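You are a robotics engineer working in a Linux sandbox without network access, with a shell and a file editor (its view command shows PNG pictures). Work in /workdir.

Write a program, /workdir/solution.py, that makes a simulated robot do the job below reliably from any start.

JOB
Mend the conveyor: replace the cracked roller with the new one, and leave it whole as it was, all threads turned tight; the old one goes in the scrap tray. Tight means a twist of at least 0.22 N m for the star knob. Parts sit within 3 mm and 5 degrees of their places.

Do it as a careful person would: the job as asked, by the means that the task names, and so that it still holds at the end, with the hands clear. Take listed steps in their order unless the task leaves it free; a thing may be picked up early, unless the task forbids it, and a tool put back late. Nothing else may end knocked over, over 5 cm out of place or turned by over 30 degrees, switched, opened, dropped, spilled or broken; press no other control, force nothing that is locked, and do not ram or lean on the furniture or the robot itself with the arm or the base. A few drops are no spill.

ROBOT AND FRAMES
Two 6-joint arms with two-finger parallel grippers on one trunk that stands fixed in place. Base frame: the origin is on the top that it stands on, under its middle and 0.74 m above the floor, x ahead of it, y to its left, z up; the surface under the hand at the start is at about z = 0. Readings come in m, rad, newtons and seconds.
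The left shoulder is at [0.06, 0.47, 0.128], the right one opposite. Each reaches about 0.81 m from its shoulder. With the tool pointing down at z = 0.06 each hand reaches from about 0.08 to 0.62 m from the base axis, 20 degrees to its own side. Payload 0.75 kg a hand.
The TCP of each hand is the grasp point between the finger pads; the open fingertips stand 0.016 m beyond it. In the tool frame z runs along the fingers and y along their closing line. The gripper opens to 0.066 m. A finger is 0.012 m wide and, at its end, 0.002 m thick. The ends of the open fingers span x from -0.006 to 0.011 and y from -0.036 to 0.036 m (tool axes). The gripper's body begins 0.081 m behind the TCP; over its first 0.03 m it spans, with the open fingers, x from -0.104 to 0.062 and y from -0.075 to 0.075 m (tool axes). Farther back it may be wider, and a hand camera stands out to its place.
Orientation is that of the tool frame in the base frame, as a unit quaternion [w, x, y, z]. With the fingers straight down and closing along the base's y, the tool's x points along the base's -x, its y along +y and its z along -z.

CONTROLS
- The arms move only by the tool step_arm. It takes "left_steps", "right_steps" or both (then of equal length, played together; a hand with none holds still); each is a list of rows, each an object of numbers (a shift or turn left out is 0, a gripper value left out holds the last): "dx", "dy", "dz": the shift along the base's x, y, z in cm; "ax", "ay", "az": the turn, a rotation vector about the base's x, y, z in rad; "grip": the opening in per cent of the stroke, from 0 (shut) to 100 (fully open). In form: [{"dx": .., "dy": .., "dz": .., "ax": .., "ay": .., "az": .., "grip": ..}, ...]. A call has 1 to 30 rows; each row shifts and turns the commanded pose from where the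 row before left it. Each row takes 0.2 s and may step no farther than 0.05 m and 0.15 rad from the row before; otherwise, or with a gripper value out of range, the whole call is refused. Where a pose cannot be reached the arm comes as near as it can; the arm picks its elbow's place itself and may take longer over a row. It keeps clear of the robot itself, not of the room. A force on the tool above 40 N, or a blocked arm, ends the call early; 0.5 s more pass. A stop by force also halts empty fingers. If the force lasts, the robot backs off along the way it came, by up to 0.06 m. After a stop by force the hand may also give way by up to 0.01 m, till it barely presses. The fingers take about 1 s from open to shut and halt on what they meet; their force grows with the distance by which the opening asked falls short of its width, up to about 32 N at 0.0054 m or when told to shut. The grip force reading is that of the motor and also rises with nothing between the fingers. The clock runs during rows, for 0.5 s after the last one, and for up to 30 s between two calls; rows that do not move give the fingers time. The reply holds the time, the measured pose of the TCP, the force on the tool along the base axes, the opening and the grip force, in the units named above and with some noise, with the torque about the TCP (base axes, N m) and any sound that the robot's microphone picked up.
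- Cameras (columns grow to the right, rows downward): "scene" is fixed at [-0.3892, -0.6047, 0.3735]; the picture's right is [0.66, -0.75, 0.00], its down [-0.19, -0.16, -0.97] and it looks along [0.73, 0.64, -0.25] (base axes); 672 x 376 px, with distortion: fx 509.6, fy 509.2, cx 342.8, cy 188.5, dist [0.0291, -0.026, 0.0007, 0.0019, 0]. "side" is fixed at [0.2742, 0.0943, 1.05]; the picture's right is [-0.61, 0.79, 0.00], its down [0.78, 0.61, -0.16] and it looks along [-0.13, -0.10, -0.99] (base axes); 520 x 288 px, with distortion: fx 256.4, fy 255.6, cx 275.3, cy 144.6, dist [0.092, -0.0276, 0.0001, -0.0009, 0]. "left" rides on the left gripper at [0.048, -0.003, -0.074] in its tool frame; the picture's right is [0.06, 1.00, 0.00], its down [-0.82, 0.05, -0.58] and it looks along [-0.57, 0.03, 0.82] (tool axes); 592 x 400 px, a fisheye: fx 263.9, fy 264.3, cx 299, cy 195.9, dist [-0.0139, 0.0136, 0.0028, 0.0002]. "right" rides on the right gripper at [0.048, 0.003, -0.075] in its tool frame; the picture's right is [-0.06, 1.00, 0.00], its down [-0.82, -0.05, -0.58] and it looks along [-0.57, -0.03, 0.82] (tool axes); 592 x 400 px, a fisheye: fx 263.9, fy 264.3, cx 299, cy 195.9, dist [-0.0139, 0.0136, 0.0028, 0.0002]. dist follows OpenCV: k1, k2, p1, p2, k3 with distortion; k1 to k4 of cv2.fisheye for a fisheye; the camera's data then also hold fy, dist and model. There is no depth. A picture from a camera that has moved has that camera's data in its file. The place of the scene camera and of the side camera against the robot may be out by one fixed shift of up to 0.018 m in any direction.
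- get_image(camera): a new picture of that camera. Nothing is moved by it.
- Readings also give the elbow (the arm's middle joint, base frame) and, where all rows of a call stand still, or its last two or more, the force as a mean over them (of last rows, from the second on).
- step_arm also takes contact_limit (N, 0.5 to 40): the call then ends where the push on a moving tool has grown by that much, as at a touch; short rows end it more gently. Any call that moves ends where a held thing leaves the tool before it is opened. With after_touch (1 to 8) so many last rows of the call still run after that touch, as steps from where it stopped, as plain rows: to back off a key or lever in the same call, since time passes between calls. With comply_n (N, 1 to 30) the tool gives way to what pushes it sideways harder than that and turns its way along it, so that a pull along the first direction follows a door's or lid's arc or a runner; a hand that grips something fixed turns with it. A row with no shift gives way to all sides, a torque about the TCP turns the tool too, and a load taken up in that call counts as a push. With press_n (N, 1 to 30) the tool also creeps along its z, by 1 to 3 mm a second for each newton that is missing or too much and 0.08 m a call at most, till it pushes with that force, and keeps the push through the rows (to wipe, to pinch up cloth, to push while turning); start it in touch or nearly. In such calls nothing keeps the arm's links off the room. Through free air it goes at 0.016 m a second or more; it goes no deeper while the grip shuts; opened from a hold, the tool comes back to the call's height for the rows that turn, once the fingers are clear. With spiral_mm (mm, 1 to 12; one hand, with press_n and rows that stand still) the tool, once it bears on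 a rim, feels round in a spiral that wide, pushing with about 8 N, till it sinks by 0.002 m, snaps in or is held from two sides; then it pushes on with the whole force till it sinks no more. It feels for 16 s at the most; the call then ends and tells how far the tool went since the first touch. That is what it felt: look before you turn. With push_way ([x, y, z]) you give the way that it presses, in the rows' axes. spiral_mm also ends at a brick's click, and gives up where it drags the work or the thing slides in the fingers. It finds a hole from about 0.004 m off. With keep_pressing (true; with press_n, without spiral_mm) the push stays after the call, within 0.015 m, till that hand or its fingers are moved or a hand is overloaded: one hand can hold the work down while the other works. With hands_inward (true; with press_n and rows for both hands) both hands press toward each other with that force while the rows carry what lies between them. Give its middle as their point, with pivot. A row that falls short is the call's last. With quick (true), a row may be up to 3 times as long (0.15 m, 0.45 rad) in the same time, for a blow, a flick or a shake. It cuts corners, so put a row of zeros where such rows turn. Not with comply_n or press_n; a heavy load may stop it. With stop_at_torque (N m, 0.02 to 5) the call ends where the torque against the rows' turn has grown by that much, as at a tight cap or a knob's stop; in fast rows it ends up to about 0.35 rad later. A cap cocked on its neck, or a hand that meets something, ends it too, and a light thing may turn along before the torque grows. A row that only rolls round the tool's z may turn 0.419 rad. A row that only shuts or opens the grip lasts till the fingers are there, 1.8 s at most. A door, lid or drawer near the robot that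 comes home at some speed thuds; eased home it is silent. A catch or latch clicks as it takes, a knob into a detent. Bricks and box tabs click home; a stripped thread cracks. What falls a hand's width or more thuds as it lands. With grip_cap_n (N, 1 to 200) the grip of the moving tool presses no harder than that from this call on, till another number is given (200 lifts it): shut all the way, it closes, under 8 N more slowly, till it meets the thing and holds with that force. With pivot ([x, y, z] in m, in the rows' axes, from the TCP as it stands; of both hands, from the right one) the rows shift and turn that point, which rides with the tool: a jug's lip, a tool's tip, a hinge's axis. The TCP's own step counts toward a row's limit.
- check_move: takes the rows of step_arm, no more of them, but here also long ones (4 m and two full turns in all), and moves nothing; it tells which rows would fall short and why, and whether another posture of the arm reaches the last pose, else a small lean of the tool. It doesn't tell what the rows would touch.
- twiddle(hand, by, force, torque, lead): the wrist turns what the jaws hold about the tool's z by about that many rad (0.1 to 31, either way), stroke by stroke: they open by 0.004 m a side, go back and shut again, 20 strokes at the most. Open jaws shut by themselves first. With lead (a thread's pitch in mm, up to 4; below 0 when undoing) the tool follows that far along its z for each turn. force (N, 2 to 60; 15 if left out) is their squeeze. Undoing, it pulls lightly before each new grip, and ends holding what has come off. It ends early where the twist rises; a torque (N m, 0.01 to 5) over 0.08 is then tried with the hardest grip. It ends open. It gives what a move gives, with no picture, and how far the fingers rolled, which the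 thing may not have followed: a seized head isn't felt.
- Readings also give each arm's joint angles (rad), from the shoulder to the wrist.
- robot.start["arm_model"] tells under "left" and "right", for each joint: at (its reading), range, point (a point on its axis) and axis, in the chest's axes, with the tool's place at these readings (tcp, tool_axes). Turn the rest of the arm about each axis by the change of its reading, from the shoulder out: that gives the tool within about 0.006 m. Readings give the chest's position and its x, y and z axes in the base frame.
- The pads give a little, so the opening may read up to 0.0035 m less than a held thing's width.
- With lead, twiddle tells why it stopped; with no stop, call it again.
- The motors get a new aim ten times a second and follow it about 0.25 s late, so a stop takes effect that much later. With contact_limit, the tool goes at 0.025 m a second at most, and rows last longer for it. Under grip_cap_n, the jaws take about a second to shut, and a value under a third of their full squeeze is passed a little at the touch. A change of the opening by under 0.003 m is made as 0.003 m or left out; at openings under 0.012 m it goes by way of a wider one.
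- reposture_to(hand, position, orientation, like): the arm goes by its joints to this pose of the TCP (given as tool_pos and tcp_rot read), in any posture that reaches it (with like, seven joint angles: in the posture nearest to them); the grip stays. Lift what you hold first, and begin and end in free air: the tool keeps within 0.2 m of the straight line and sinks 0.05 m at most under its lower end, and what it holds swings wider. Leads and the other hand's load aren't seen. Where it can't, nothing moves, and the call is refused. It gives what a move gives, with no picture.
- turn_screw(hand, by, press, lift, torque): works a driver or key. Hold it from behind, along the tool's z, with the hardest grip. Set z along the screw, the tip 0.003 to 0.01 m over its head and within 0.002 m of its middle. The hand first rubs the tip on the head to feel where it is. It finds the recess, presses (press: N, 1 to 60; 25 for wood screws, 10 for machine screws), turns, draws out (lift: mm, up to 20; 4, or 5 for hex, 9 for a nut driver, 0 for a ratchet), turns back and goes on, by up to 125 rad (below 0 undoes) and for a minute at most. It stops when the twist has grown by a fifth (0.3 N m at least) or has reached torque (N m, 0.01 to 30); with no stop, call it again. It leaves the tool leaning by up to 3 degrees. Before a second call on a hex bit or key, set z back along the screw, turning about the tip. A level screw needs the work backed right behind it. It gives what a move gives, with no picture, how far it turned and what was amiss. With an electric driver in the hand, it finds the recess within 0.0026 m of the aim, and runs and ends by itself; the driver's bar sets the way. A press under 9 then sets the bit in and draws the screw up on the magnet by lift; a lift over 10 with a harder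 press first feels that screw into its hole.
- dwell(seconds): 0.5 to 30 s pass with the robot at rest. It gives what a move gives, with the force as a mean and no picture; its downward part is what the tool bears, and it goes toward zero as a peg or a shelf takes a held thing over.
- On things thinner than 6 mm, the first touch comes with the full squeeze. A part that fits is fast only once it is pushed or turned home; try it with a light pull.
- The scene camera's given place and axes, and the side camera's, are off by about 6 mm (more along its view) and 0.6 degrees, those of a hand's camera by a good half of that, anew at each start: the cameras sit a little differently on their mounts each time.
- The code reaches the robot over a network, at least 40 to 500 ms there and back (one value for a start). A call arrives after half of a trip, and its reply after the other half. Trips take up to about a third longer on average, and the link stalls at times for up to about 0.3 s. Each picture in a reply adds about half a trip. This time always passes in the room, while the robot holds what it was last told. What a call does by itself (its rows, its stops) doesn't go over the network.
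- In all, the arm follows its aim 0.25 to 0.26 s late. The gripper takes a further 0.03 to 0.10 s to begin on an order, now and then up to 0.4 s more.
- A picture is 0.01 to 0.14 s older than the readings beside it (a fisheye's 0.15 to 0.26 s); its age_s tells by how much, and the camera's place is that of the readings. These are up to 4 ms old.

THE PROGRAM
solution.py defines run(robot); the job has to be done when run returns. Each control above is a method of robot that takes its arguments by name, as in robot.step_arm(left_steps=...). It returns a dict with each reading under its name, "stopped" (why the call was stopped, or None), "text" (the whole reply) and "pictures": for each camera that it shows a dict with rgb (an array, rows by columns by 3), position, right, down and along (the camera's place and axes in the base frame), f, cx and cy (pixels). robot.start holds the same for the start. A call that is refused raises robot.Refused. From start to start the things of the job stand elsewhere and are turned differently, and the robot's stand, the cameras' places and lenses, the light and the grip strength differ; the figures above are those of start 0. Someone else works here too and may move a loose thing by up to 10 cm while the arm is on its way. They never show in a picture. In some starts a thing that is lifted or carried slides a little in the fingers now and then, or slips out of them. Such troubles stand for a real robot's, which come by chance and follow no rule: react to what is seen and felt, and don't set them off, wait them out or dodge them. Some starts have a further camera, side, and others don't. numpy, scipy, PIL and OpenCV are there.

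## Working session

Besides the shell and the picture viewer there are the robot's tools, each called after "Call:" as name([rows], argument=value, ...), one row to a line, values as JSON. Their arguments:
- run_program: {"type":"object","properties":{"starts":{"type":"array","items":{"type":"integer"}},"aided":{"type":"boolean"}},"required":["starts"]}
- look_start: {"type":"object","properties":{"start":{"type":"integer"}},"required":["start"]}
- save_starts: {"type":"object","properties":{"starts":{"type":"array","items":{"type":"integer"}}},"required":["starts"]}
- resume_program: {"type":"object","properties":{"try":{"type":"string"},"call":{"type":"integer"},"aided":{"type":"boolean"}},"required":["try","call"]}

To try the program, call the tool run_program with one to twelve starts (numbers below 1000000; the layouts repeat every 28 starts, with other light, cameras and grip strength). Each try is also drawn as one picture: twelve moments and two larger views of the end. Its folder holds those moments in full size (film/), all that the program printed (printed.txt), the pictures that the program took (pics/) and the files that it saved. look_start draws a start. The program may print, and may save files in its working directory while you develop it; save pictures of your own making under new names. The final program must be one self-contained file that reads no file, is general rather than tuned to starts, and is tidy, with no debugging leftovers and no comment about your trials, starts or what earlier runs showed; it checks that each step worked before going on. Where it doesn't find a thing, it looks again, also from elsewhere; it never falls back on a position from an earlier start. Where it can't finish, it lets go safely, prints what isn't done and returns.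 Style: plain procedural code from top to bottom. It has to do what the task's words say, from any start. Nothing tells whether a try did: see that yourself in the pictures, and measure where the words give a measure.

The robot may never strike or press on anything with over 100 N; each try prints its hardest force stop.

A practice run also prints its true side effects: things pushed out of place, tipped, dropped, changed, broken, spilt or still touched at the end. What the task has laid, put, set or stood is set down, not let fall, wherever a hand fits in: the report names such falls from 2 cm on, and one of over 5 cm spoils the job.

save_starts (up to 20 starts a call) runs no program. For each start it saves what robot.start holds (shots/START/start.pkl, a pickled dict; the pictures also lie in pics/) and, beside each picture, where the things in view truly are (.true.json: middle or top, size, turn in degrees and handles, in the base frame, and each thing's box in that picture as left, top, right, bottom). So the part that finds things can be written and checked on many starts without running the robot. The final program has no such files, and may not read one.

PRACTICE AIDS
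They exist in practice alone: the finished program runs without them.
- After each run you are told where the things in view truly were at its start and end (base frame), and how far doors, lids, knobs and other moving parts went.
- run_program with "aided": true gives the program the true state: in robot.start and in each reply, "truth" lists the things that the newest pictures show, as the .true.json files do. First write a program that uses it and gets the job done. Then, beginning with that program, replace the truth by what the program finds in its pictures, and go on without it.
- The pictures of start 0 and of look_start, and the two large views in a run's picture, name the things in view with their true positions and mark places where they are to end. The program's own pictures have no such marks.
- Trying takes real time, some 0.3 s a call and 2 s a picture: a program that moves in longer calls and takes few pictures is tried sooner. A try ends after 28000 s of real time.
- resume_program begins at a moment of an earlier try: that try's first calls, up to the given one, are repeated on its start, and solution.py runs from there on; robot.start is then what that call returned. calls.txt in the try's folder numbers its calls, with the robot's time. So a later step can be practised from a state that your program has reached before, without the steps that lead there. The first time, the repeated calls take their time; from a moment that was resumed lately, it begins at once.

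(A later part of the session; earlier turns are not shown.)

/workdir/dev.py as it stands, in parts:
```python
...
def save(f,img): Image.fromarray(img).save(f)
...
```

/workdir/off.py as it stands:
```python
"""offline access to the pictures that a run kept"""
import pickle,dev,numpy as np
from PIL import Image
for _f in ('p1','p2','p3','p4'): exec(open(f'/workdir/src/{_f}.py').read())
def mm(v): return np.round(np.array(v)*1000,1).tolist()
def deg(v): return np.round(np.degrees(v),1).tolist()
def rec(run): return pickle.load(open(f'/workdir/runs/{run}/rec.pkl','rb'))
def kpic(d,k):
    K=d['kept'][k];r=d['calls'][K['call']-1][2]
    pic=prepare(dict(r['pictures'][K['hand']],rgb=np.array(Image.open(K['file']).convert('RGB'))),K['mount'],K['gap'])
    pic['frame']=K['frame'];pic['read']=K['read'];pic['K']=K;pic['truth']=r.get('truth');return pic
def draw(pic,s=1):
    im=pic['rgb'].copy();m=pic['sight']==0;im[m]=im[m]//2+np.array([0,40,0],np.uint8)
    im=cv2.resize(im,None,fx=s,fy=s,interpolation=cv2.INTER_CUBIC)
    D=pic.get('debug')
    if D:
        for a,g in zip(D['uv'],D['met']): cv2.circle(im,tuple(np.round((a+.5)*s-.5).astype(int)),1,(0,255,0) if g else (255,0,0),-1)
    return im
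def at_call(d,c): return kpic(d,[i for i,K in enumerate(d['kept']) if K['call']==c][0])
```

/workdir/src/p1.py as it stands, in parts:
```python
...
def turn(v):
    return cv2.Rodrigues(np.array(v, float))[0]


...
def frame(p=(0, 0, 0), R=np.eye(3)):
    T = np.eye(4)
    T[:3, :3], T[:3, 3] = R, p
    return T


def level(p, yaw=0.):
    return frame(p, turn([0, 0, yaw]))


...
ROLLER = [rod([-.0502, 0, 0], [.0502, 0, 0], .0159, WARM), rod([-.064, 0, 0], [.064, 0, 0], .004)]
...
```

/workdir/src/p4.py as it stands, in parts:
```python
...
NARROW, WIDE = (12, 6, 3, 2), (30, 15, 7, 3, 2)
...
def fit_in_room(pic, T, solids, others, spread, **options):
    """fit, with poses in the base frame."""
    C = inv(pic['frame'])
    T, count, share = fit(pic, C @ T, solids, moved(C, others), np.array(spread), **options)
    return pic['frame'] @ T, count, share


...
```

View /workdir/v/m.png

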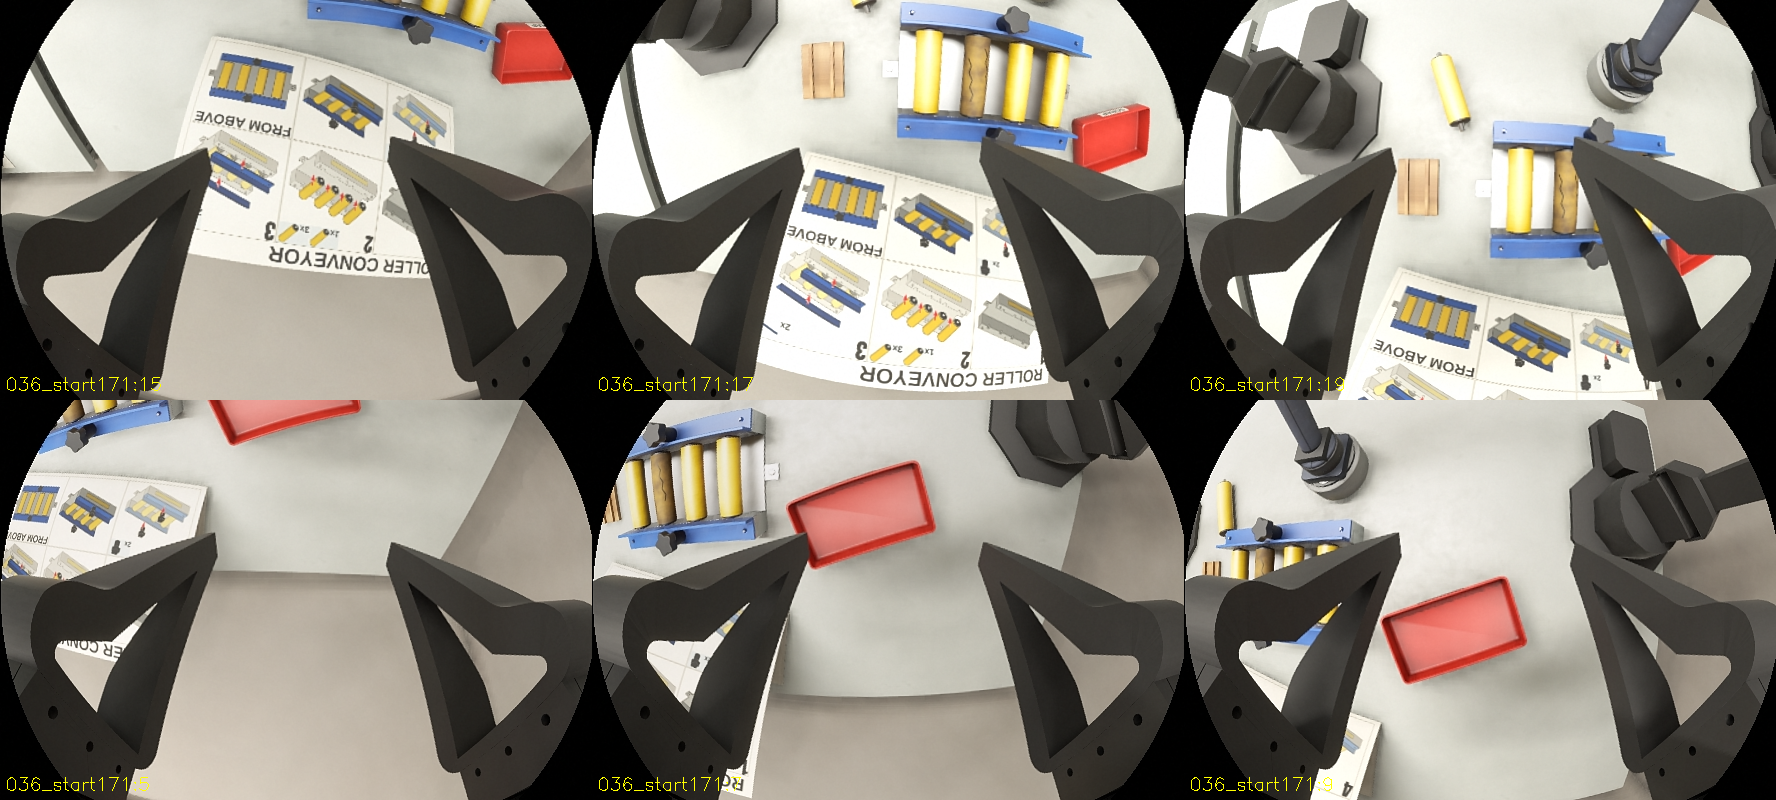

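```bash
cd /workdir && cat > t34.py <<'E'
exec(open('off.py').read())
d=rec('036_start171');ims=[]
for c in (19,36,56):
  pic=at_call(d,c)
  for reaches in (NARROW,WIDE):
    T=level([.0334,-.2615,.016],np.radians(18.5))
    if c==19: pic['frame']=frame(pic['read'][:3,3]+[0,-.0015,-.0013],turn(np.radians([-.8,-2.5,5.5]))@pic['read'][:3,:3])@pic['K']['mount']
    F,n,sh=fit_in_room(pic,T,ROLLER,[],[.008,.008,.012,.03,.03,.1],reaches=reaches)
    D=pic['debug'];print(c,n,round(sh,2),mm(F[:3,3]),np.round(D['r'],1).tolist())
  u,v=D['uv'].mean(0).round().astype(int)
  ims.append(draw(pic,6)[6*(v-50):6*(v+50),6*(u-50):6*(u+50)])
  print(pic['rgb'][v,u-16:u+17].tolist())
Image.fromarray(np.hstack([i for i in ims if i.shape[:2]==(600,600)])).save('v/m.png')
E
python3 t34.py
```

```text
19 59 0.6 [38.6, -270.7, 22.8] [-0.2, -0.1, 0.2, 0.6, 0.8, 0.8, 1.8, 3.4, 3.1, 0.9, 1.0, 1.1, 0.8, 0.5, 0.2, 0.2, -4.0, -3.9, 0.0, 0.3, 0.0, -0.3, -0.7, -0.6, -1.0, -0.3, 0.1, 0.4, 0.8, 1.1, 1.1, 1.1, -0.1, -0.1, -0.1, -0.0, -0.1, 0.0, 0.0, -0.0, -0.0, -0.0, 0.0, 0.0, 0.0, 0.0, 0.1, 0.1, 0.1, 0.0, 0.0, 0.0, 0.1, 0.1, 0.1, 0.1, 0.1, 0.1, 0.2, 0.2, 0.1, 0.1, 0.1, 0.1, -0.4, 0.4, 0.5, 0.5, 0.6, 0.7, 0.7, 0.6, 0.6, 0.6, 0.5, 0.5, 0.5, 0.5, 0.4, 0.5, 0.6, 0.5, 0.5, 0.4, 0.4, 0.3, 0.2, 0.3, 0.4, 0.4, 0.4, 0.5, 0.4, 0.3, 0.3, 0.2, -0.0, -0.8]
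19 58 0.59 [38.6, -270.7, 22.8] [-0.2, -0.1, 0.2, 0.6, 0.7, 0.8, 1.7, 3.4, 3.1, 0.9, 1.0, 1.1, 0.8, 0.4, 0.2, 0.2, -3.9, -3.9, -1.7, 0.2, 0.0, -0.3, -0.7, -0.6, -1.0, -0.3, 0.1, 0.5, 0.9, 1.1, 1.1, 1.1, -0.1, -0.1, -0.1, -0.0, -0.1, 0.0, 0.0, -0.0, -0.0, -0.0, 0.0, 0.0, 0.0, 0.0, 0.1, 0.1, 0.1, 0.0, 0.0, 0.0, 0.1, 0.1, 0.1, 0.1, 0.1, 0.1, 0.2, 0.2, 0.1, 0.1, 0.1, 0.1, -0.4, 0.4, 0.5, 0.5, 0.6, 0.7, 0.7, 0.6, 0.6, 0.6, 0.5, 0.5, 0.5, 0.5, 0.5, 0.5, 0.6, 0.5, 0.5, 0.4, 0.4, 0.3, 0.3, 0.3, 0.4, 0.4, 0.4, 0.5, 0.4, 0.3, 0.3, 0.2, -0.0, -0.8]
[[240, 239, 229], [241, 239, 229], [242, 239, 225], [245, 239, 212], [245, 236, 182], [246, 237, 159], [254, 247, 159], [255, 253, 170], [255, 255, 181], [255, 255, 192], [255, 255, 202], [255, 255, 214], [255, 255, 226], [255, 255, 232], [255, 255, 235], [255, 255, 235], [254, 255, 230], [255, 255, 223], [255, 255, 213], [254, 254, 199], [254, 254, 186], [254, 252, 175], [255, 250, 162], [255, 248, 147], [255, 243, 130], [254, 235, 115], [246, 223, 108], [227, 206, 117], [228, 213, 161], [226, 218, 193], [224, 220, 206], [223, 222, 211], [222, 221, 211]]
36 41 0.41 [34.7, -260.3, 11.8] [1.7, 1.8, 0.7, -0.1, 0.0, 0.5, 0.9, 1.5, 1.8, 1.9, 2.2, 2.0, 1.3, -2.7, -1.5, 0.2, 2.4, 1.2, 1.9, 2.9, 3.4, 0.5, 0.7, 0.2, 0.2, 0.5, 0.2, -0.4, -0.2, 0.4, 0.2, 0.1, -0.1, 0.1, 1.6, 0.9, 0.4, 0.1, -0.0, -0.2, -0.3, -0.3, -0.2, 0.1, 0.2, 0.3, 0.6, 0.9, 0.9, 0.8, 0.8, 0.6, 0.5, 0.3, 0.0, -0.1, 0.1, 0.2, 0.3, 0.4, 0.4, 0.3, 0.3, 0.3, 0.4, 0.4, 0.4, 1.9, 0.1, 0.3, 0.2, 0.2, 0.1, 0.2, 0.2, -0.1, -0.1, -0.1, -0.1, -0.1, -0.1, -0.1, -0.1, -0.2, -0.2, -0.2, -0.1, -0.0, -0.1, -0.1, -0.1, -0.1, -0.2, -0.2, -0.2, 0.1, 0.2, 0.2, 0.1, 0.3]
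36 41 0.41 [34.8, -260.3, 11.8] [1.9, 1.9, 0.9, -0.1, 0.1, 0.6, 0.9, 1.5, 1.8, 2.0, 2.3, 2.1, 1.4, -2.7, -1.6, 0.1, 2.3, 1.1, 1.9, 2.8, 3.3, 0.3, 0.5, 0.3, 0.4, 0.7, 0.3, -0.3, -0.2, 0.4, 0.2, 0.1, -0.1, 0.1, 1.7, 1.0, 0.5, 0.2, 0.0, -0.1, -0.2, -0.2, -0.1, 0.1, 0.3, 0.3, 0.6, 0.9, 0.9, 0.8, 0.8, 0.6, 0.4, 0.2, -0.0, -0.1, -0.0, 0.1, 0.2, 0.3, 0.3, 0.2, 0.2, 0.2, 0.2, 0.2, 0.2, 1.9, 0.0, 0.2, 0.2, 0.1, 0.1, 0.1, 0.2, 0.2, -0.1, -0.2, -0.2, -0.1, -0.1, -0.1, -0.1, -0.2, -0.2, -0.2, -0.1, 0.0, -0.0, -0.0, -0.0, -0.1, -0.1, -0.1, -0.1, -0.1, -0.0, 0.3, 0.3, 0.1]
[[227, 223, 213], [230, 225, 206], [236, 231, 202], [237, 232, 199], [240, 235, 203], [237, 231, 196], [239, 230, 185], [236, 224, 163], [234, 219, 140], [231, 212, 115], [227, 203, 91], [217, 189, 69], [200, 170, 54], [176, 145, 47], [148, 120, 45], [126, 104, 53], [145, 131, 101], [68, 60, 44], [80, 76, 66], [144, 141, 131], [175, 173, 162], [190, 188, 178], [204, 201, 192], [209, 206, 197], [213, 211, 202], [217, 214, 207], [221, 218, 211], [223, 221, 214], [224, 221, 215], [223, 220, 214], [224, 222, 216], [224, 221, 215], [224, 221, 215]]
56 46 0.46 [37.0, -267.2, 21.7] [0.3, 0.1, -0.1, -0.2, -0.2, -0.1, 0.0, 0.1, 0.0, -0.4, -0.8, -0.0, 0.0, -0.1, -0.1, -0.1, -0.1, 0.0, -0.3, -0.9, -1.3, -1.4, -1.4, -0.5, -2.0, -1.9, -1.7, -1.1, -0.6, -0.1, 0.5, 0.4, 0.4, -1.7, 0.4, 0.3, -0.3, -0.5, -0.4, -0.4, -0.3, -0.3, -0.2, -0.1, -0.1, -0.0, 0.0, 0.1, 0.2, 0.2, 0.3, 0.3, 0.3, 0.1, 0.1, 0.1, 0.1, -0.0, -0.1, -0.1, -0.3, -0.4, -0.5, -1.0, -0.5, -0.8, -1.3, 0.0, 0.1, 0.2, 0.3, 0.3, 0.3, 0.2, 0.2, 0.2, 0.1, 0.1, 0.1, 0.0, -0.0, -0.1, -0.0, -0.5, -0.4, -0.4, -0.5, -0.5, -0.5, -0.5, -0.5, -0.5, -0.6, -0.7, -0.7, -0.7, -0.7, -0.7, -2.5, -2.2]
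56 46 0.46 [37.0, -267.1, 21.7] [0.3, 0.1, -0.1, -0.2, -0.2, -0.1, 0.0, 0.1, 0.0, -0.4, -0.8, -0.0, 0.0, -0.1, -0.1, -0.1, -0.1, 0.1, -0.2, -0.9, -1.3, -1.5, -1.5, -0.5, -1.9, -1.9, -1.6, -1.1, -0.6, -0.1, 0.5, 0.5, 0.4, -1.6, 0.4, 0.3, -0.4, -0.5, -0.4, -0.4, -0.3, -0.3, -0.2, -0.1, -0.1, -0.0, 0.0, 0.1, 0.2, 0.2, 0.2, 0.3, 0.2, 0.1, 0.1, 0.1, 0.0, -0.0, -0.1, -0.1, -0.3, -0.5, -0.7, -0.9, -0.5, -0.8, -1.3, 0.0, 0.1, 0.2, 0.3, 0.4, 0.4, 0.2, 0.2, 0.2, 0.1, 0.1, 0.1, 0.0, -0.0, -0.0, -0.0, -0.5, -0.4, -0.4, -0.5, -0.5, -0.5, -0.5, -0.5, -0.5, -0.6, -0.7, -0.7, -0.7, -0.7, -0.6, -2.5, -2.1]
[[215, 212, 205], [214, 212, 204], [213, 211, 203], [212, 210, 201], [211, 208, 200], [212, 208, 201], [212, 209, 200], [214, 209, 196], [214, 207, 181], [223, 214, 170], [228, 218, 167], [231, 220, 173], [232, 222, 180], [232, 222, 177], [230, 219, 167], [229, 217, 156], [228, 214, 141], [226, 210, 123], [224, 205, 106], [221, 198, 88], [215, 189, 70], [201, 171, 50], [187, 157, 46], [167, 138, 48], [148, 125, 60], [138, 123, 85], [80, 71, 53], [95, 90, 80], [128, 125, 116], [156, 154, 144], [161, 159, 148], [174, 172, 161], [185, 183, 173]]
```

View /workdir/v/m.png

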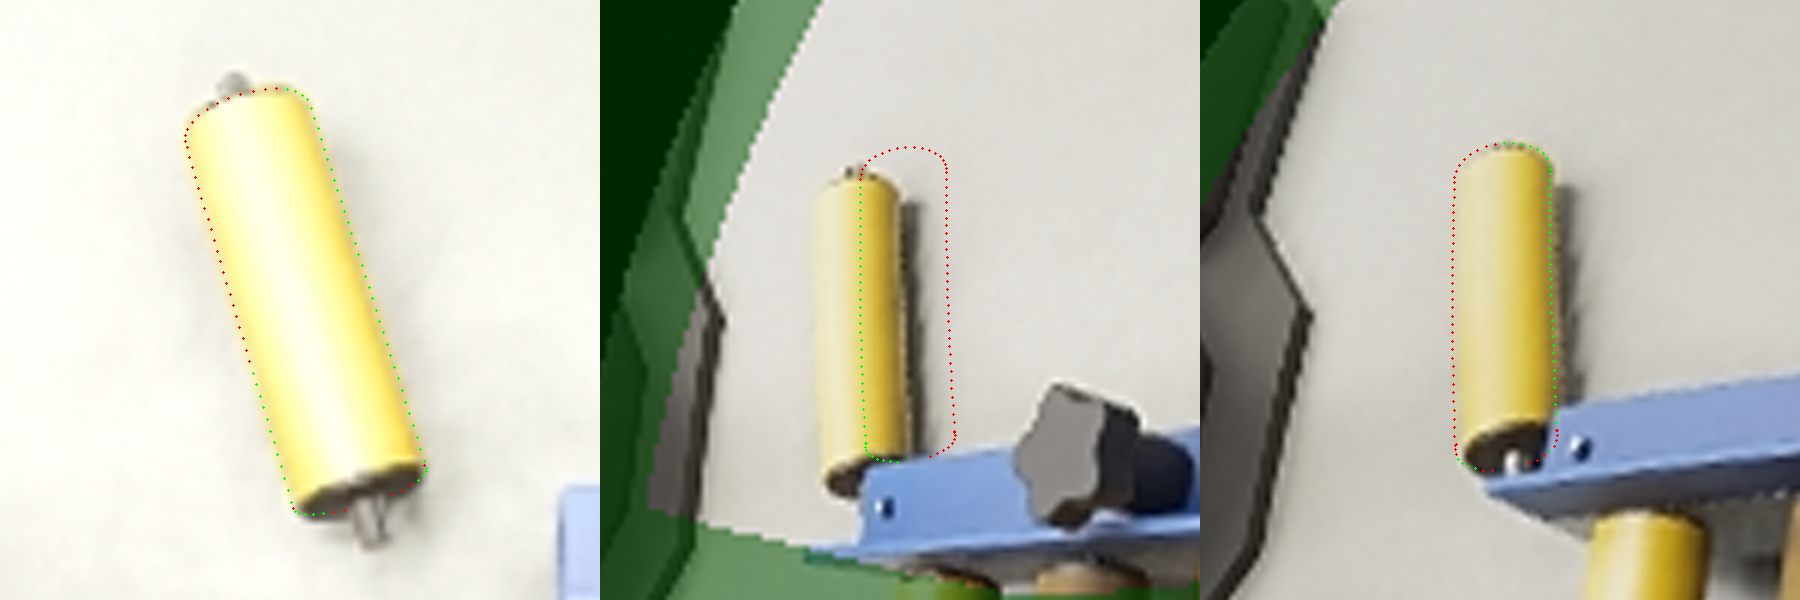

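```bash
cd /workdir && awk '$1>=395' runs/036_start172/o.txt | grep -vE "settle|  lower|travel" | cut -c1-170 | head -75; python3 - <<'E'
exec(open('off.py').read())
print([K['call'] for K in rec('036_start172')['kept']][-24:])
E
```

```text
399 676.5 locate right 426 0.88 [-8.9, 5.0, 1.7] [2.8, -1.3, -1.6] at [71.0, -2.8, 143.4] roll -0.5
399 676.5 check far knob 0.75 [0.1, -0.5, -0.6] [-0.1, -0.0, 58.3]
399 676.5 ===== put_on near knob
399 676.5 choose 2 of 4 cost 0.024 room 13.1 stretch 236.9 lean [-7.5, 33.9]
403 683.4 locate right 326 0.75 [-3.6, -1.1, -2.2] [-2.3, -1.5, -1.8] at [79.6, -420.9, 88.8] roll -2.4
403 683.4 look near knob 0.98 [0.9, 4.4, 3.4] [-0.7, -0.3, -0.7] True
403 683.4 choose 2 of 4 cost 0.019 room 17.2 stretch 231.9 lean [-7.1, 33.9]
408 688.3 locate right 338 0.72 [-3.2, -5.0, -2.6] [-2.4, -0.4, -1.7] at [71.1, -390.4, 60.7] roll -2.4
408 688.3 look near knob 0.82 [0.3, -2.2, -0.4] [-0.6, -0.3, -0.2] True
408 688.3 choose 2 of 4 cost 0.019 room 16.9 stretch 228.1 lean [-6.9, 34.0]
411 693.4 grasped near knob 30.5 31.4
412 695.0 choose 2 of 5 cost 0.012 room 31.6 stretch 254.7 lean [32.9, -23.2]
416 701.3 held near knob 44 0.9 [-1.0, 0.0, 0.4] [0.4, 0.0, -0.4]  is [-25.3, 0.0, 35.0]
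421 708.8 laid near knob 2.3
423 711.9 TROUBLE the near knob had to be righted first
423 711.9 ===== put_on near knob
426 715.9 choose 1 of 5 cost 0.009 room 48.7 stretch 278.7 lean [0.0, 0.0]
429 719.9 look near knob 0.85 [-8.9, 3.8, -0.1] [-0.1, 0.0, 3.6] False
429 719.9 choose 1 of 5 cost 0.008 room 38.6 stretch 274.4 lean [0.0, 0.0]
433 723.5 look near knob 0.84 [0.4, 2.4, -2.8] [-0.0, 0.5, 72.1] False
433 723.5 choose 0 of 5 cost 0.007 room 38.7 stretch 274.8 lean [0.0, 0.0]
436 728.7 grasped near knob 30.8 33.3
439 732.6 STOP stopped in row 4 (right hand): the held thing left the tool; the commanded pose is now the measured one [ 0.3 -0.7 -2.8] 0.01
440 733.4 TROUBLE the near knob has left the fingers
440 733.4 ===== put_on near knob
443 737.9 choose 4 of 9 cost 0.018 room 102.5 stretch 346.5 lean [0.0, 0.0]
446 744.0 locate right 238 0.9 [-0.2, 3.8, 8.7] [-0.6, -1.4, -2.1] at [70.1, -278.3, 177.2] roll 0.6
446 744.0 spot near knob knob 0.57 0.33 [192.9, -298.1, 0.1] 12.0
446 744.0 spot near knob knob 0.08 0.09 [275.0, -155.7, 2.7] 48.6
446 744.0 spot near knob knob 0.07 0.05 [476.1, -196.2, -5.0] 54.0
446 744.0 spot near knob knob 0.05 0.02 [217.8, -142.0, -1.6] 38.5
446 744.0 spot near knob fallen knob 0.53 0.41 [187.0, -301.8, -0.3] -8.9
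446 744.0 spot near knob fallen knob 0.09 0 [280.0, -136.0, 0.0] -100.0
446 744.0 spot near knob fallen knob 0.06 0 [216.0, -132.0, 0.0] 100.0
446 744.0 choose 4 of 9 cost 0.015 room 97.5 stretch 339.9 lean [0.0, 0.0]
449 754.0 locate right 434 0.8 [-0.4, 2.0, -0.1] [1.5, -1.6, -1.6] at [66.7, -286.4, 163.3] roll -1.5
449 754.0 spot near knob knob 0.4 0.02 [194.6, -309.1, 0.5] 53.5
449 754.0 spot near knob knob 0.19 0.08 [272.4, -149.9, 4.8] 42.1
449 754.0 spot near knob knob 0.13 0 [176.0, -408.0, 0.0] 0.0
449 754.0 spot near knob knob 0.12 0 [268.0, -112.0, 0.0] 0.0
449 754.0 spot near knob fallen knob 0.39 0.67 [185.3, -299.7, 9.9] -177.3
449 754.0 choose 1 of 4 cost 0.472 room -9.8 stretch 182.1 lean [27.4, 1.3]
454 765.2 locate right 252 0.85 [-13.1, 5.1, 1.3] [3.1, 0.5, -0.3] at [-62.6, -275.5, 100.5] roll -1.3
454 765.2 look near knob 0.69 [-5.5, 1.5, -0.4] [-0.1, 0.1, -5.5] True
454 765.2 choose 1 of 4 cost 0.283 room -5.2 stretch 194.7 lean [27.4, -1.3]
460 773.2 look near knob 0.67 [-0.4, -0.4, 1.6] [0.0, -0.1, -1.2] False
460 773.2 choose 2 of 4 cost 0.232 room -3.6 stretch 191.2 lean [34.6, -2.4]
465 787.3 STOP stopped in row 4 (right hand): the force on the tool changed by as much as was asked; the commanded pose now l [-2.7 -3.5  3.4] 0.06
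467 789.2 STOP stopped in row 2 (right hand): the force on the tool passed its limit at 50 N (the readings are from after the [-3.5 -4.8  4.4] 0.06
468 790.5 TROUBLE the right hand has met something
468 790.5 ===== put_on near knob
471 794.6 choose 3 of 4 cost 0.228 room -3.8 stretch 197.0 lean [27.4, -1.9]
476 802.3 look near knob 0.86 [-2.5, -0.9, 0.5] [-0.2, 0.6, 2.1] False
476 802.3 choose 3 of 4 cost 0.414 room -8.5 stretch 192.4 lean [27.5, -0.9]
482 809.8 look near knob 0.77 [0.4, 0.6, 0.7] [-0.2, 0.7, -0.2] False
482 809.8 choose 3 of 4 cost 0.378 room -7.6 stretch 193.5 lean [27.5, -1.0]
484 813.7 STOP stopped in row 5 (right hand): the force on the tool passed its limit at 57 N (the readings are from after the [-3.4 -5.1  9.6] -0.09
486 816.1 STOP stopped in row 2 (right hand): the force on the tool passed its limit at 56 N (the readings are from after the [0.3 2.7 2.1] -0.07
487 817.0 TROUBLE the right hand has met something
487 817.0 ===== put_on near knob
490 821.1 choose 1 of 4 cost 0.383 room -7.4 stretch 193.5 lean [27.5, -1.0]
495 835.9 locate right 140 1.0 [-13.8, 4.8, 0.5] [3.5, 0.3, -0.4] at [-59.7, -273.5, 101.9] roll -1.2
495 835.9 look near knob 0.75 [1.6, 0.0, 0.3] [-0.0, 0.2, -0.0] True
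495 835.9 choose 1 of 4 cost 0.359 room -7.1 stretch 194.7 lean [27.5, -1.0]
501 843.6 look near knob 0.65 [-0.0, 0.4, 0.1] [0.0, 0.0, -1.3] False
501 843.6 choose 1 of 4 cost 0.254 room -4.5 stretch 197.4 lean [27.4, -1.7]
503 847.8 STOP stopped in row 5 (right hand): the force on the tool changed by as much as was asked; the commanded pose now l [-1.9 -1.9  3.5] -0.01
506 850.6 STOP stopped in row 2 (right hand): the force on the tool passed its limit at 54 N (the readings are from after the [-1.6 -4.1  4.4] 0.0
507 851.4 TROUBLE the right hand has met something
507 851.4 ===== put_on near knob
510 855.5 choose 0 of 4 cost 0.255 room -4.5 stretch 191.2 lean [34.6, -2.1]
515 864.1 locate right 123 0.98 [-15.9, 5.3, -2.2] [3.5, 0.8, -0.3] at [-69.6, -266.7, 86.7] roll -1.0
515 864.1 look near knob 0.8 [-0.4, 0.5, 1.0] [-0.1, 0.4, 1.4] True
515 864.1 choose 0 of 4 cost 0.336 room -6.5 stretch 188.8 lean [34.7, -1.2]
521 877.0 look near knob 0.72 [0.1, 0.2, -0.8] [-0.1, 0.0, -0.7] False
[321, 325, 336, 338, 399, 403, 408, 416, 429, 433, 446, 449, 454, 460, 476, 482, 495, 501, 515, 521, 536, 542, 557, 563]
```

```bash
cd /workdir && wc -l src/*.py && cat src/p1.py
```

```text
   47 src/devlib.py
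  209 src/p1.py
  230 src/p2.py
  207 src/p3.py
  977 src/p4.py
   18 src/x1.py
   32 src/x2.py
   16 src/x3.py
   14 src/x4.py
   17 src/x5.py
   16 src/x6.py
   21 src/x7.py
 1804 total
"""Mend the conveyor: knobs and guides off, the rollers swapped, guides and knobs on again.

Things are modelled as boxes and rods. They are found by their colour in the hand cameras and then
measured by fitting the model's outline. Fitting the conveyor also tells where the hand truly is.
Lengths are in m, angles in rad; poses are 4 x 4 matrices.
"""
from types import SimpleNamespace

import cv2
import numpy as np
from scipy.spatial.transform import Rotation

cv2.setNumThreads(1)


# ---------------------------------------------------------------- poses and solids

def turn(v):
    return cv2.Rodrigues(np.array(v, float))[0]


def turn_of(R):
    return Rotation.from_matrix(R).as_rotvec()


def frame(p=(0, 0, 0), R=np.eye(3)):
    T = np.eye(4)
    T[:3, :3], T[:3, 3] = R, p
    return T


def level(p, yaw=0.):
    return frame(p, turn([0, 0, yaw]))


def down(p, yaw=0.):
    """A tool pose with the fingers straight down."""
    return level(p, yaw) @ np.diag([-1., 1, -1, 1])


def raised(T, dz):
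    return frame([0, 0, dz]) @ T


def turned(v, pivot):
    R = turn(v)
    return frame(pivot - R @ pivot, R)


def inv(T):
    return frame(-T[:3, :3].T @ T[:3, 3], T[:3, :3].T)


def put(T, P):
    return np.asarray(P) @ T[:3, :3].T + T[:3, 3]


def apart(A, B):
    """The shift and the turn that lead from pose A to pose B."""
    return np.r_[B[:3, 3] - A[:3, 3], turn_of(B[:3, :3] @ A[:3, :3].T)]


def between(A, B, share):
    d = apart(A, B) * share
    return frame(A[:3, 3] + d[:3], turn(d[3:]) @ A[:3, :3])


def heading(T):
    return np.arctan2(T[1, 0], T[0, 0])


def length(v):
    return np.linalg.norm(v, axis=-1)


def unit(v):
    return v / np.maximum(length(v), 1e-12)[..., None]


def ramp(x, zero, one):
    return np.clip((x - zero) / (one - zero), 0, 1)


NONE, GREY, BLUE, WARM, RED, DARK, YELLOW, BROWN = range(8)


def box(low, high, colour=GREY):
    low, high = np.array(low, float), np.array(high, float)
    return 'box', frame((low + high) / 2), abs(high - low) / 2, colour


def rod(a, b, radius, colour=GREY):
    a, b = np.array(a, float), np.array(b, float)
    R = Rotation.align_vectors([unit(b - a)], [[0, 0, 1]])[0].as_matrix()
    return 'rod', frame((a + b) / 2, R), np.array([radius, radius, length(b - a) / 2]), colour


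def moved(T, solids):
    return [(kind, T @ F, half, colour) for kind, F, half, colour in solids]


def clearance(P, solids):
    """The distance of each point from the nearest solid, below zero inside one."""
    nearest = np.ones(P.shape[:-1])
    for kind, F, half, _ in solids:
        p = abs(put(inv(F), P))
        if kind == 'box':
            d = p - half
        else:
            d = np.stack([length(p[..., :2]), p[..., 2]], -1) - half[1:]
        nearest = np.minimum(nearest, length(np.maximum(d, 0)) + np.minimum(d.max(-1), 0))
    return nearest


def cast(solids, rays):
    """The depth and the colour that each ray from the origin meets first."""
    depth, met = np.full(len(rays), np.inf), np.full(len(rays), NONE)
    for kind, F, half, colour in solids:
        o, d = inv(F)[:3, 3], rays @ F[:3, :3]
        d = np.where(abs(d) < 1e-9, 1e-9, d)
        a, b = (-half - o) / d, (half - o) / d
        near, far = np.minimum(a, b), np.maximum(a, b)
        if kind == 'box':
            enter, leave = near.max(1), far.min(1)
        else:
            a, b = d[:, 0] ** 2 + d[:, 1] ** 2, d[:, :2] @ o[:2]
            square = b * b - a * (o[:2] @ o[:2] - half[0] ** 2)
            root = np.sqrt(np.maximum(square, 0))
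            enter = np.where(square > 0, np.maximum((-b - root) / a, near[:, 2]), np.inf)
            leave = np.minimum((-b + root) / a, far[:, 2])
        hit = (enter < leave) & (enter > 0) & (enter < depth)
        depth[hit], met[hit] = enter[hit], colour
    return depth, met


def outline(solids, pitch):
    """Points, directions and colours along the solids' edges, as seen from the origin."""
    points, ways, shades = [], [], []
    for kind, F, half, colour in solids:
        p, t, lines = [], [], []
        if kind == 'box':
            lines = [(np.roll([0, a, b], axis) * half, axis) for axis in range(3) for a in (-1, 1) for b in (-1, 1)]
        else:
            o = inv(F)[:3, 3]
            if length(o[:2]) > 1.02 * half[0]:
                sides = np.arctan2(o[1], o[0]) + np.array([-1, 1]) * np.arccos(half[0] / length(o[:2]))
                lines = [(np.array([np.cos(a), np.sin(a), 0]) * half, 2) for a in sides]
            a = np.linspace(0, 2 * np.pi, max(8, int(2 * np.pi * half[0] / pitch)), endpoint=False)
            for end in (-1, 1):
                p.append(np.column_stack([np.cos(a), np.sin(a), end + 0 * a]) * half)
                t.append(np.column_stack([-np.sin(a), np.cos(a), 0 * a]))
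        for middle, axis in lines:
            n, way = max(1, int(2 * half[axis] / pitch)), np.eye(3)[axis]
            p.append(middle + ((np.arange(n)[:, None] + .5) / n * 2 - 1) * half[axis] * way)
            t.append(np.tile(way, (n, 1)))
        points.append(put(F, np.vstack(p)))
        ways.append(np.vstack(t) @ F[:3, :3].T)
        shades.append(np.full(len(points[-1]), colour))
    return np.vstack(points), np.vstack(ways), np.concatenate(shades)


# ---------------------------------------------------------------- the parts

# The conveyor's frame: origin on the table under its middle, the rollers along x.
WALL_TOP, FLANGE_TOP, AXLE_HEIGHT, STUD_TOP = .050, .054, .046, .066
STUD_X, UPRIGHT_X = .072, .057
SLOTS = (-.09, -.03, .03, .09)
ROLLER_RADIUS, KNOB_HEIGHT = .016, .042
THREAD_PITCH, KNOB_TWIST = .001, .34

FRAME = [box([s * .055, -.125, 0], [s * .085, .125, WALL_TOP]) for s in (-1, 1)] \
    + [rod([s * STUD_X, 0, WALL_TOP], [s * STUD_X, 0, STUD_TOP], .003) for s in (-1, 1)] \
    + [box([-.014, -.152, 0], [.014, .152, .005], NONE)]
# A guide: origin under the middle of its upright, x along it, the flange towards -y. The rods are the stud's hole.
HOLE = np.array([0, -.015, .004])
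GUIDE = [box([-.125, -.028, 0], [.125, .002, .004], BLUE), box([-.125, -.002, 0], [.125, .002, .026], BLUE),
         rod(HOLE - [0, 0, .001], HOLE, .0035, BLUE), rod(HOLE - [0, 0, .001], HOLE + [0, 0, .00002], .0035)]
# A guide that lies on its upright, in a frame on the table under the upright's edge.
TOPPLED = frame([0, -.026, .002], turn([-np.pi / 2, 0, 0]))
# A roller: origin in its middle, x along it.
ROLLER = [rod([-.0502, 0, 0], [.0502, 0, 0], .0159, WARM), rod([-.064, 0, 0], [.064, 0, 0], .004)]
# A knob: origin under its hub.
KNOB = [rod([0, 0, 0], [0, 0, .030], .010, DARK), rod([0, 0, .030], [0, 0, KNOB_HEIGHT], .0124, DARK)] \
    + [moved(level([0, 0, 0], a), [rod([.0115, 0, .030], [.0115, 0, KNOB_HEIGHT], .0049, DARK)])[0]
       for a in np.arange(5) * 2 * np.pi / 5]
# A knob that lies on its side, in a frame on the table under its middle.
FALLEN = frame([-.0255, 0, .01], turn([0, 1.43, 0]) @ turn([0, 0, np.pi]))
TRAY_FLOOR = .004
TRAY = [box([-.09, -.05, 0], [.09, .05, TRAY_FLOOR], RED)] \
    + [box([s * .087, -.05, 0], [s * .09, .05, .035], RED) for s in (-1, 1)] \
    + [box([-.09, s * .047, 0], [.09, s * .05, .035], RED) for s in (-1, 1)]
CRADLE = [box([-.04, -.03, 0], [.04, .03, .005], BROWN), box([-.04, -.02, 0], [.04, .02, .011], BROWN)]


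def guide_seat(side):
    return level([side * UPRIGHT_X, 0, WALL_TOP], side * np.pi / 2)


def knob_seat(side):
    return level([side * STUD_X, 0, FLANGE_TOP])


def roller_seat(y):
    return level([0, y, AXLE_HEIGHT])


WHOLE = FRAME + [s for side in (-1, 1) for s in moved(guide_seat(side), GUIDE) + moved(knob_seat(side), KNOB)] \
    + [s for y in SLOTS for s in moved(roller_seat(y), ROLLER)]
```

```bash
cd /workdir && cat src/p2.py
```

```text
# ---------------------------------------------------------------- pictures

# The outline of a finger's face that the hand camera sees, in the tool frame, with the jaws shut.
FINGER = np.array([[16.87, 18.63, -23.06], [8.88, .58, 17.48], [-.67, -.08, 15.73], [-27.17, 7.29, -56.73]]) / 1000
CELL = .004
GRID = np.stack(np.meshgrid(np.arange(-.28, .72, CELL), np.arange(-.72, .72, CELL), indexing='ij'), -1)


def camera_frame(pic):
    U, _, V = np.linalg.svd(np.column_stack([pic['right'], pic['down'], pic['along']]))
    return frame(pic['position'], U @ V)


def project(pic, P):
    """Points in a hand camera's frame to pixels."""
    k, r = pic['dist'], np.maximum(length(P[..., :2]), 1e-9)
    a = np.arctan2(r, P[..., 2])
    bent = a * (1 + k[0] * a ** 2 + k[1] * a ** 4 + k[2] * a ** 6 + k[3] * a ** 8)
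    return P[..., :2] * (bent / r)[..., None] * [pic['f'], pic['fy']] + [pic['cx'], pic['cy']]


def rays(pic, uv):
    scale = np.array([pic['f'], pic['fy']])
    guess = (uv - [pic['cx'], pic['cy']]) / scale
    for _ in range(4):
        a = np.maximum(length(guess), 1e-9)[..., None]
        ray = np.concatenate([guess * np.sin(a) / a, np.cos(a)], -1)
        guess = guess + (uv - project(pic, ray)) / scale
    return ray


def sample(image, uv, border=cv2.BORDER_REPLICATE):
    at = uv.astype(np.float32).reshape(len(uv), -1, 2)
    return cv2.remap(image, at, None, cv2.INTER_LINEAR, borderMode=border).reshape(uv.shape[:-1] + image.shape[2:])


def in_sight(pic, uv):
    return sample(pic['sight'], uv, cv2.BORDER_CONSTANT) == 255


def across(pic, P, ways):
    """Where edge points fall in the picture, and the edges' normals there."""
    uv = project(pic, P)
    t = unit(project(pic, P + 1e-4 * ways) - uv)
    return uv, np.column_stack([-t[:, 1], t[:, 0]])


def prepare(pic, mount, gap):
    """Adds a white-balanced image, its brightness, and the part that the fingers leave in sight."""
    rgb = pic['rgb'].astype(np.float32)
    some = rgb[::3, ::3].reshape(-1, 3)
    grey = some[(some.max(1) > 60) & (some.max(1) < 250) & (some.min(1) > .72 * some.max(1))]
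    gain = 1 / np.median(grey / grey.mean(1, keepdims=True), 0) if len(grey) > 50 else np.ones(3)
    height, width = rgb.shape[:2]
    sight = np.zeros((height, width), np.uint8)
    cv2.circle(sight, (round(pic['cx']), round(pic['cy'])), width // 2 - 6, 255, -1)
    jaw = np.vstack([[.035, .15, -.04], [.03, .045, -.037], [.026, .012, -.04], FINGER,
                     [-.03, .008, -.08], [-.03, .1, -.12]])
    finger = np.vstack([FINGER[0] + .45 * (FINGER[0] - FINGER[1]), FINGER[1:]])
    for side in (-1, 1):
        for corners, closing in ((jaw, [[width / 2 + side * width, 2 * height]]), (finger, np.zeros((0, 2)))):
            P = (corners + [0, gap / 2, 0]) * [1, side, 1]
            uv = project(pic, put(inv(mount), np.vstack([np.linspace(a, b, 8) for a, b in zip(P, P[1:])])))
            cv2.fillPoly(sight, [np.round(np.vstack([uv, closing])).astype(np.int32)], 0)
    sight[-30:] = 0
    return dict(pic, image=cv2.GaussianBlur(rgb * gain.astype(np.float32), (0, 0), .5),
                bright=float(np.percentile(rgb.max(2), 80)), sight=cv2.erode(sight, np.ones((7, 7), np.uint8)))


def colours(pic, rgb):
    """How far each pixel has each colour, from 0 to about 1."""
    r, g, b = rgb[..., 0], rgb[..., 1], rgb[..., 2]
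    has = np.zeros(rgb.shape[:-1] + (8,), np.float32)
    rich, hue = (r - b) / (r + b + 30), (r - g) / np.maximum(r - b, 1)
    has[..., BLUE] = ramp(-rich, .04, .2)
    has[..., WARM] = ramp(rich, .08, .4) * ramp(hue, .85, .7)
    has[..., RED] = ramp(rich, .1, .25) * ramp(hue, .7, .85)
    has[..., YELLOW] = ramp(rich, .1, .25) * ramp(hue, .38, .28)
    has[..., BROWN] = ramp(rich, .1, .2) * ramp(hue, .28, .38) * ramp(hue, .85, .7)
    has[..., DARK] = 1.6 * ramp(np.log((rgb.max(-1) + 5) / pic['bright']), 0, -2) * ramp(abs(rich), .3, .12)
    return has


def find_mount(pic, given, gap):
    """Where the camera truly sits in the tool frame, from the fingers' outline in its picture."""
    P, ways = [], []
    for side in (-1, 1):
        corners = (FINGER + [0, gap / 2, 0]) * [1, side, 1]
        for a, b, shares in zip(corners, corners[1:], ((.15, .93, 12), (.3, .7, 3), (.05, .85, 14))):
            P.append(a + np.linspace(*shares)[:, None] * (b - a))
            ways.append(np.tile(-side * unit(b - a), (shares[2], 1)))
    P, ways, x = np.vstack(P), np.vstack(ways), np.zeros(6)
    grey = pic['rgb'].max(2).astype(np.float32)
    bright = np.percentile(grey, 75)

    def mount(x):
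        return frame(given[:3, 3] + .004 * x[:3], turn(.005 * x[3:]) @ given[:3, :3])

    def misses(x):
        return ((project(pic, put(inv(mount(x)), P)) - seen) * normal).sum(1)

    for reach in (30, 20, 10, 5, 3):
        T = inv(mount(x))
        uv, normal = across(pic, put(T, P), ways @ T[:3, :3].T)
        steps = np.arange(-reach - 4, reach + 4.01, .5)
        profile = sample(grey, uv[:, None] + steps[:, None] * normal[:, None])
        outer, inner = profile[:, :-8], profile[:, 8:]
        drop = np.log((outer + 15) / (inner + 15)) * ramp(inner / bright, .8, .5) * ramp(outer / bright, .4, .7)
        window = np.clip(drop.argmax(1)[:, None] + np.arange(-2, 11), 0, len(steps) - 1)
        slope = np.maximum(-np.diff(np.take_along_axis(profile, window, 1)), 0) ** 2
        seen = uv + ((slope * (steps[window][:, :-1] + .25)).sum(1) / (slope.sum(1) + 1e-9))[:, None] * normal
        for _ in range(5):
            x = descend(misses, x, 4 * (drop.max(1) > .2) / (1 + (6 * misses(x) / reach) ** 2))
    return mount(x) if np.mean(abs(misses(x)) < .7) > .5 else given


def descend(misses, x, weights):
    """One least-squares step, with x held lightly to zero."""
    r = misses(x)
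    J = np.column_stack([(misses(x + e) - r) / 1e-3 for e in np.eye(len(x)) * 1e-3])
    return x - np.linalg.solve(J.T @ (J * weights[:, None]) + np.eye(len(x)), J.T @ (weights * r) + x)


def visible_edges(pic, solids, others, shades, pitch):
    """The points of the solids' outline at which one of these colours ends, with inward normals."""
    P, ways, inside = outline([s for s in solids if s[3] in shades], pitch)
    uv, normal = across(pic, P, ways)
    keep = in_sight(pic, uv) & in_sight(pic, uv + 3 * normal) & in_sight(pic, uv - 3 * normal)
    keep &= cast(solids + others, unit(P))[0] > length(P) - .0008
    P, uv, normal, inside = P[keep], uv[keep], normal[keep], inside[keep]
    met = np.array([cast(solids + others, rays(pic, uv + s * normal))[1] for s in (-3, -.3, .3, 3)])
    backwards = met[2] != inside
    normal[backwards], met[:, backwards] = -normal[backwards], met[::-1, backwards]
    keep = (met[2:] == inside).all(0) & (met[:2] != inside).all(0)
    return P[keep], uv[keep], normal[keep], inside[keep], met[1, keep]


def seek(pic, uv, normal, inside, outside, reach):
    """Finds the change of colour along each normal; gives its place and how plain it is."""
    steps = np.arange(-reach - 3, reach + 3.01, .5)
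    at = uv[:, None] + steps[:, None] * normal[:, None]
    along = np.column_stack([-normal[:, 1], normal[:, 0]])[:, None]
    rgb = sum(sample(pic['image'], at + s * along) for s in (-1, 0, 1)) / 3
    has, each, n = colours(pic, rgb), np.arange(len(uv)), len(steps) - 12
    lead = has[each, :, inside] - has[each, :, outside]
    rise = sum(lead[:, 6 + a:6 + a + n] - lead[:, 6 - a:6 - a + n] for a in (1, 2, 4, 6)) / 4
    rise *= ramp(has[each, :, inside][:, 11:11 + n], .1, .45) * in_sight(pic, at[:, 6:-6])
    best = (rise * (1 - .25 * (steps[6:-6] / reach) ** 2)).argmax(1)
    window = best[:, None] + np.arange(13)
    piece = rgb[each[:, None], window]
    change = piece[:, -2:].mean(1) - piece[:, :2].mean(1)
    slope = np.maximum((np.diff(piece, axis=1) * change[:, None]).sum(2), 0) ** 2
    offset = (slope * (steps[window][:, :-1] + .25)).sum(1) / (slope.sum(1) + 1e-9)
    return uv + offset[:, None] * normal, ramp(rise[each, best], .1, .3)


def fit(pic, T, solids, others, spread, pivot=None, reaches=(12, 6, 3, 2), shades=None):
    """Fits a model's outline to the picture. T, the others and the pivot are in the camera's frame.

    spread says how far T may be off along and about its own axes. Gives the pose, the number of
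    outline points that were met, and their share of those in sight.
    """
    pivot = T[:3, 3] if pivot is None else pivot
    axes = np.kron(np.eye(2), T[:3, :3]) * spread
    shades = shades or [solids[0][3]]
    pitch = np.clip(length(T[:3, 3]) / 60, .001, .003) if DARK in shades else .003

    def change(x):
        d = axes @ x
        return frame(d[:3]) @ turned(d[3:], pivot)

    def misses(x):
        return ((project(pic, put(change(x), P)) - seen) * normal).sum(1)

    x = np.zeros(6)
    for reach in reaches:
        P, uv, normal, inside, outside = visible_edges(pic, moved(change(x) @ T, solids), others, shades, pitch)
        if len(P) < 8:
            return T, 0, 0.
        P = put(inv(change(x)), P)
        seen, plain = seek(pic, uv, normal, inside, outside, reach)
        for scale in np.array([.5, .35, .25, .2, .2]) * reach:
            x = descend(misses, x, plain / (1 + (misses(x) / scale) ** 2) ** 2 / max(1., scale) ** 2 / 2)
    met = (plain > .3) & (abs(misses(x)) < 1.2)
    pic['debug'] = dict(uv=project(pic, put(change(x), P)), seen=seen, met=met, r=misses(x), P=put(inv(T), P))  # DEV
    return change(x) @ T, int(met.sum()), met.mean()


def slid_to_hole(pic, T):
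    """A guide's pose in the camera's frame, slid along the guide to where its stud's hole is seen, if it is."""
    places, angles = np.arange(-.07, .07, .0005), np.arange(16) * np.pi / 8
    ring, blue = np.column_stack([np.cos(angles), np.sin(angles), 0 * angles]), []
    for radius in (.002, .0055):
        uv = project(pic, put(T, HOLE + places[:, None, None] * [1, 0, 0] + radius * ring))
        seen = in_sight(pic, uv)
        share = (colours(pic, sample(pic['image'], uv))[..., BLUE] * seen).sum(1) / np.maximum(seen.sum(1), 1)
        blue.append(np.where(seen.sum(1) > 3, share, np.nan))
    scores = np.nan_to_num(blue[1] - blue[0]) - 2 * abs(places)
    pic['hole'] = np.round([scores.max(), 1000 * places[scores > scores.max() - .05].mean()], 2).tolist()  # DEV
    return T @ frame([places[scores > scores.max() - .05].mean(), 0, 0]) if scores.max() > .35 else T


def table_view(pic, height, hidden_by=()):
    """The colours on a level plane, cell by cell of GRID, and which cells are in sight."""
    P = put(inv(pic['frame']), np.dstack([GRID, np.full(GRID.shape[:2], height)]))
    uv = project(pic, P)
    seen = in_sight(pic, uv) & (P[..., 2] > 0) & (length(P) < 2.2 * (pic['frame'][2, 3] - height))
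    seen[seen] = cast(moved(inv(pic['frame']), hidden_by), unit(P[seen]))[1] == NONE
    return colours(pic, sample(pic['image'], uv)) * seen[..., None], seen


def match(view, solids, shades, yaws):
    """How well the solids, seen from above, match the view with their origin at each cell.

    shades maps the solids' colours to the colours to look for. Gives the best score and its yaw.
    """
    n = int(max(length(F[:2, 3]) + length(half) for _, F, half, _ in solids) / CELL) + 5
    cells = np.mgrid[-n:n + 1, -n:n + 1].reshape(2, -1).T * CELL
    met = cast(moved(frame([0, 0, -9]), solids), unit(np.c_[cells, np.full(len(cells), -9.)]))[1]
    scores = np.zeros((len(yaws),) + view.shape[:2], np.float32)
    for own, sought in shades.items():
        body = (met == own).reshape(2 * n + 1, -1).astype(np.float32)
        rim = cv2.dilate(body, np.ones((9, 9))) - cv2.dilate(body, np.ones((3, 3)))
        stencil, plane = (body / body.sum() - rim / rim.sum()) / len(shades), view[..., sought].copy()
        for score, yaw in zip(scores, yaws):
            spin = cv2.getRotationMatrix2D((n, n), np.degrees(yaw), 1)
            score += cv2.filter2D(plane, -1, cv2.warpAffine(stencil, spin, body.shape), borderType=cv2.BORDER_CONSTANT)
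    return scores.max(0), np.array(yaws)[scores.argmax(0)]
```

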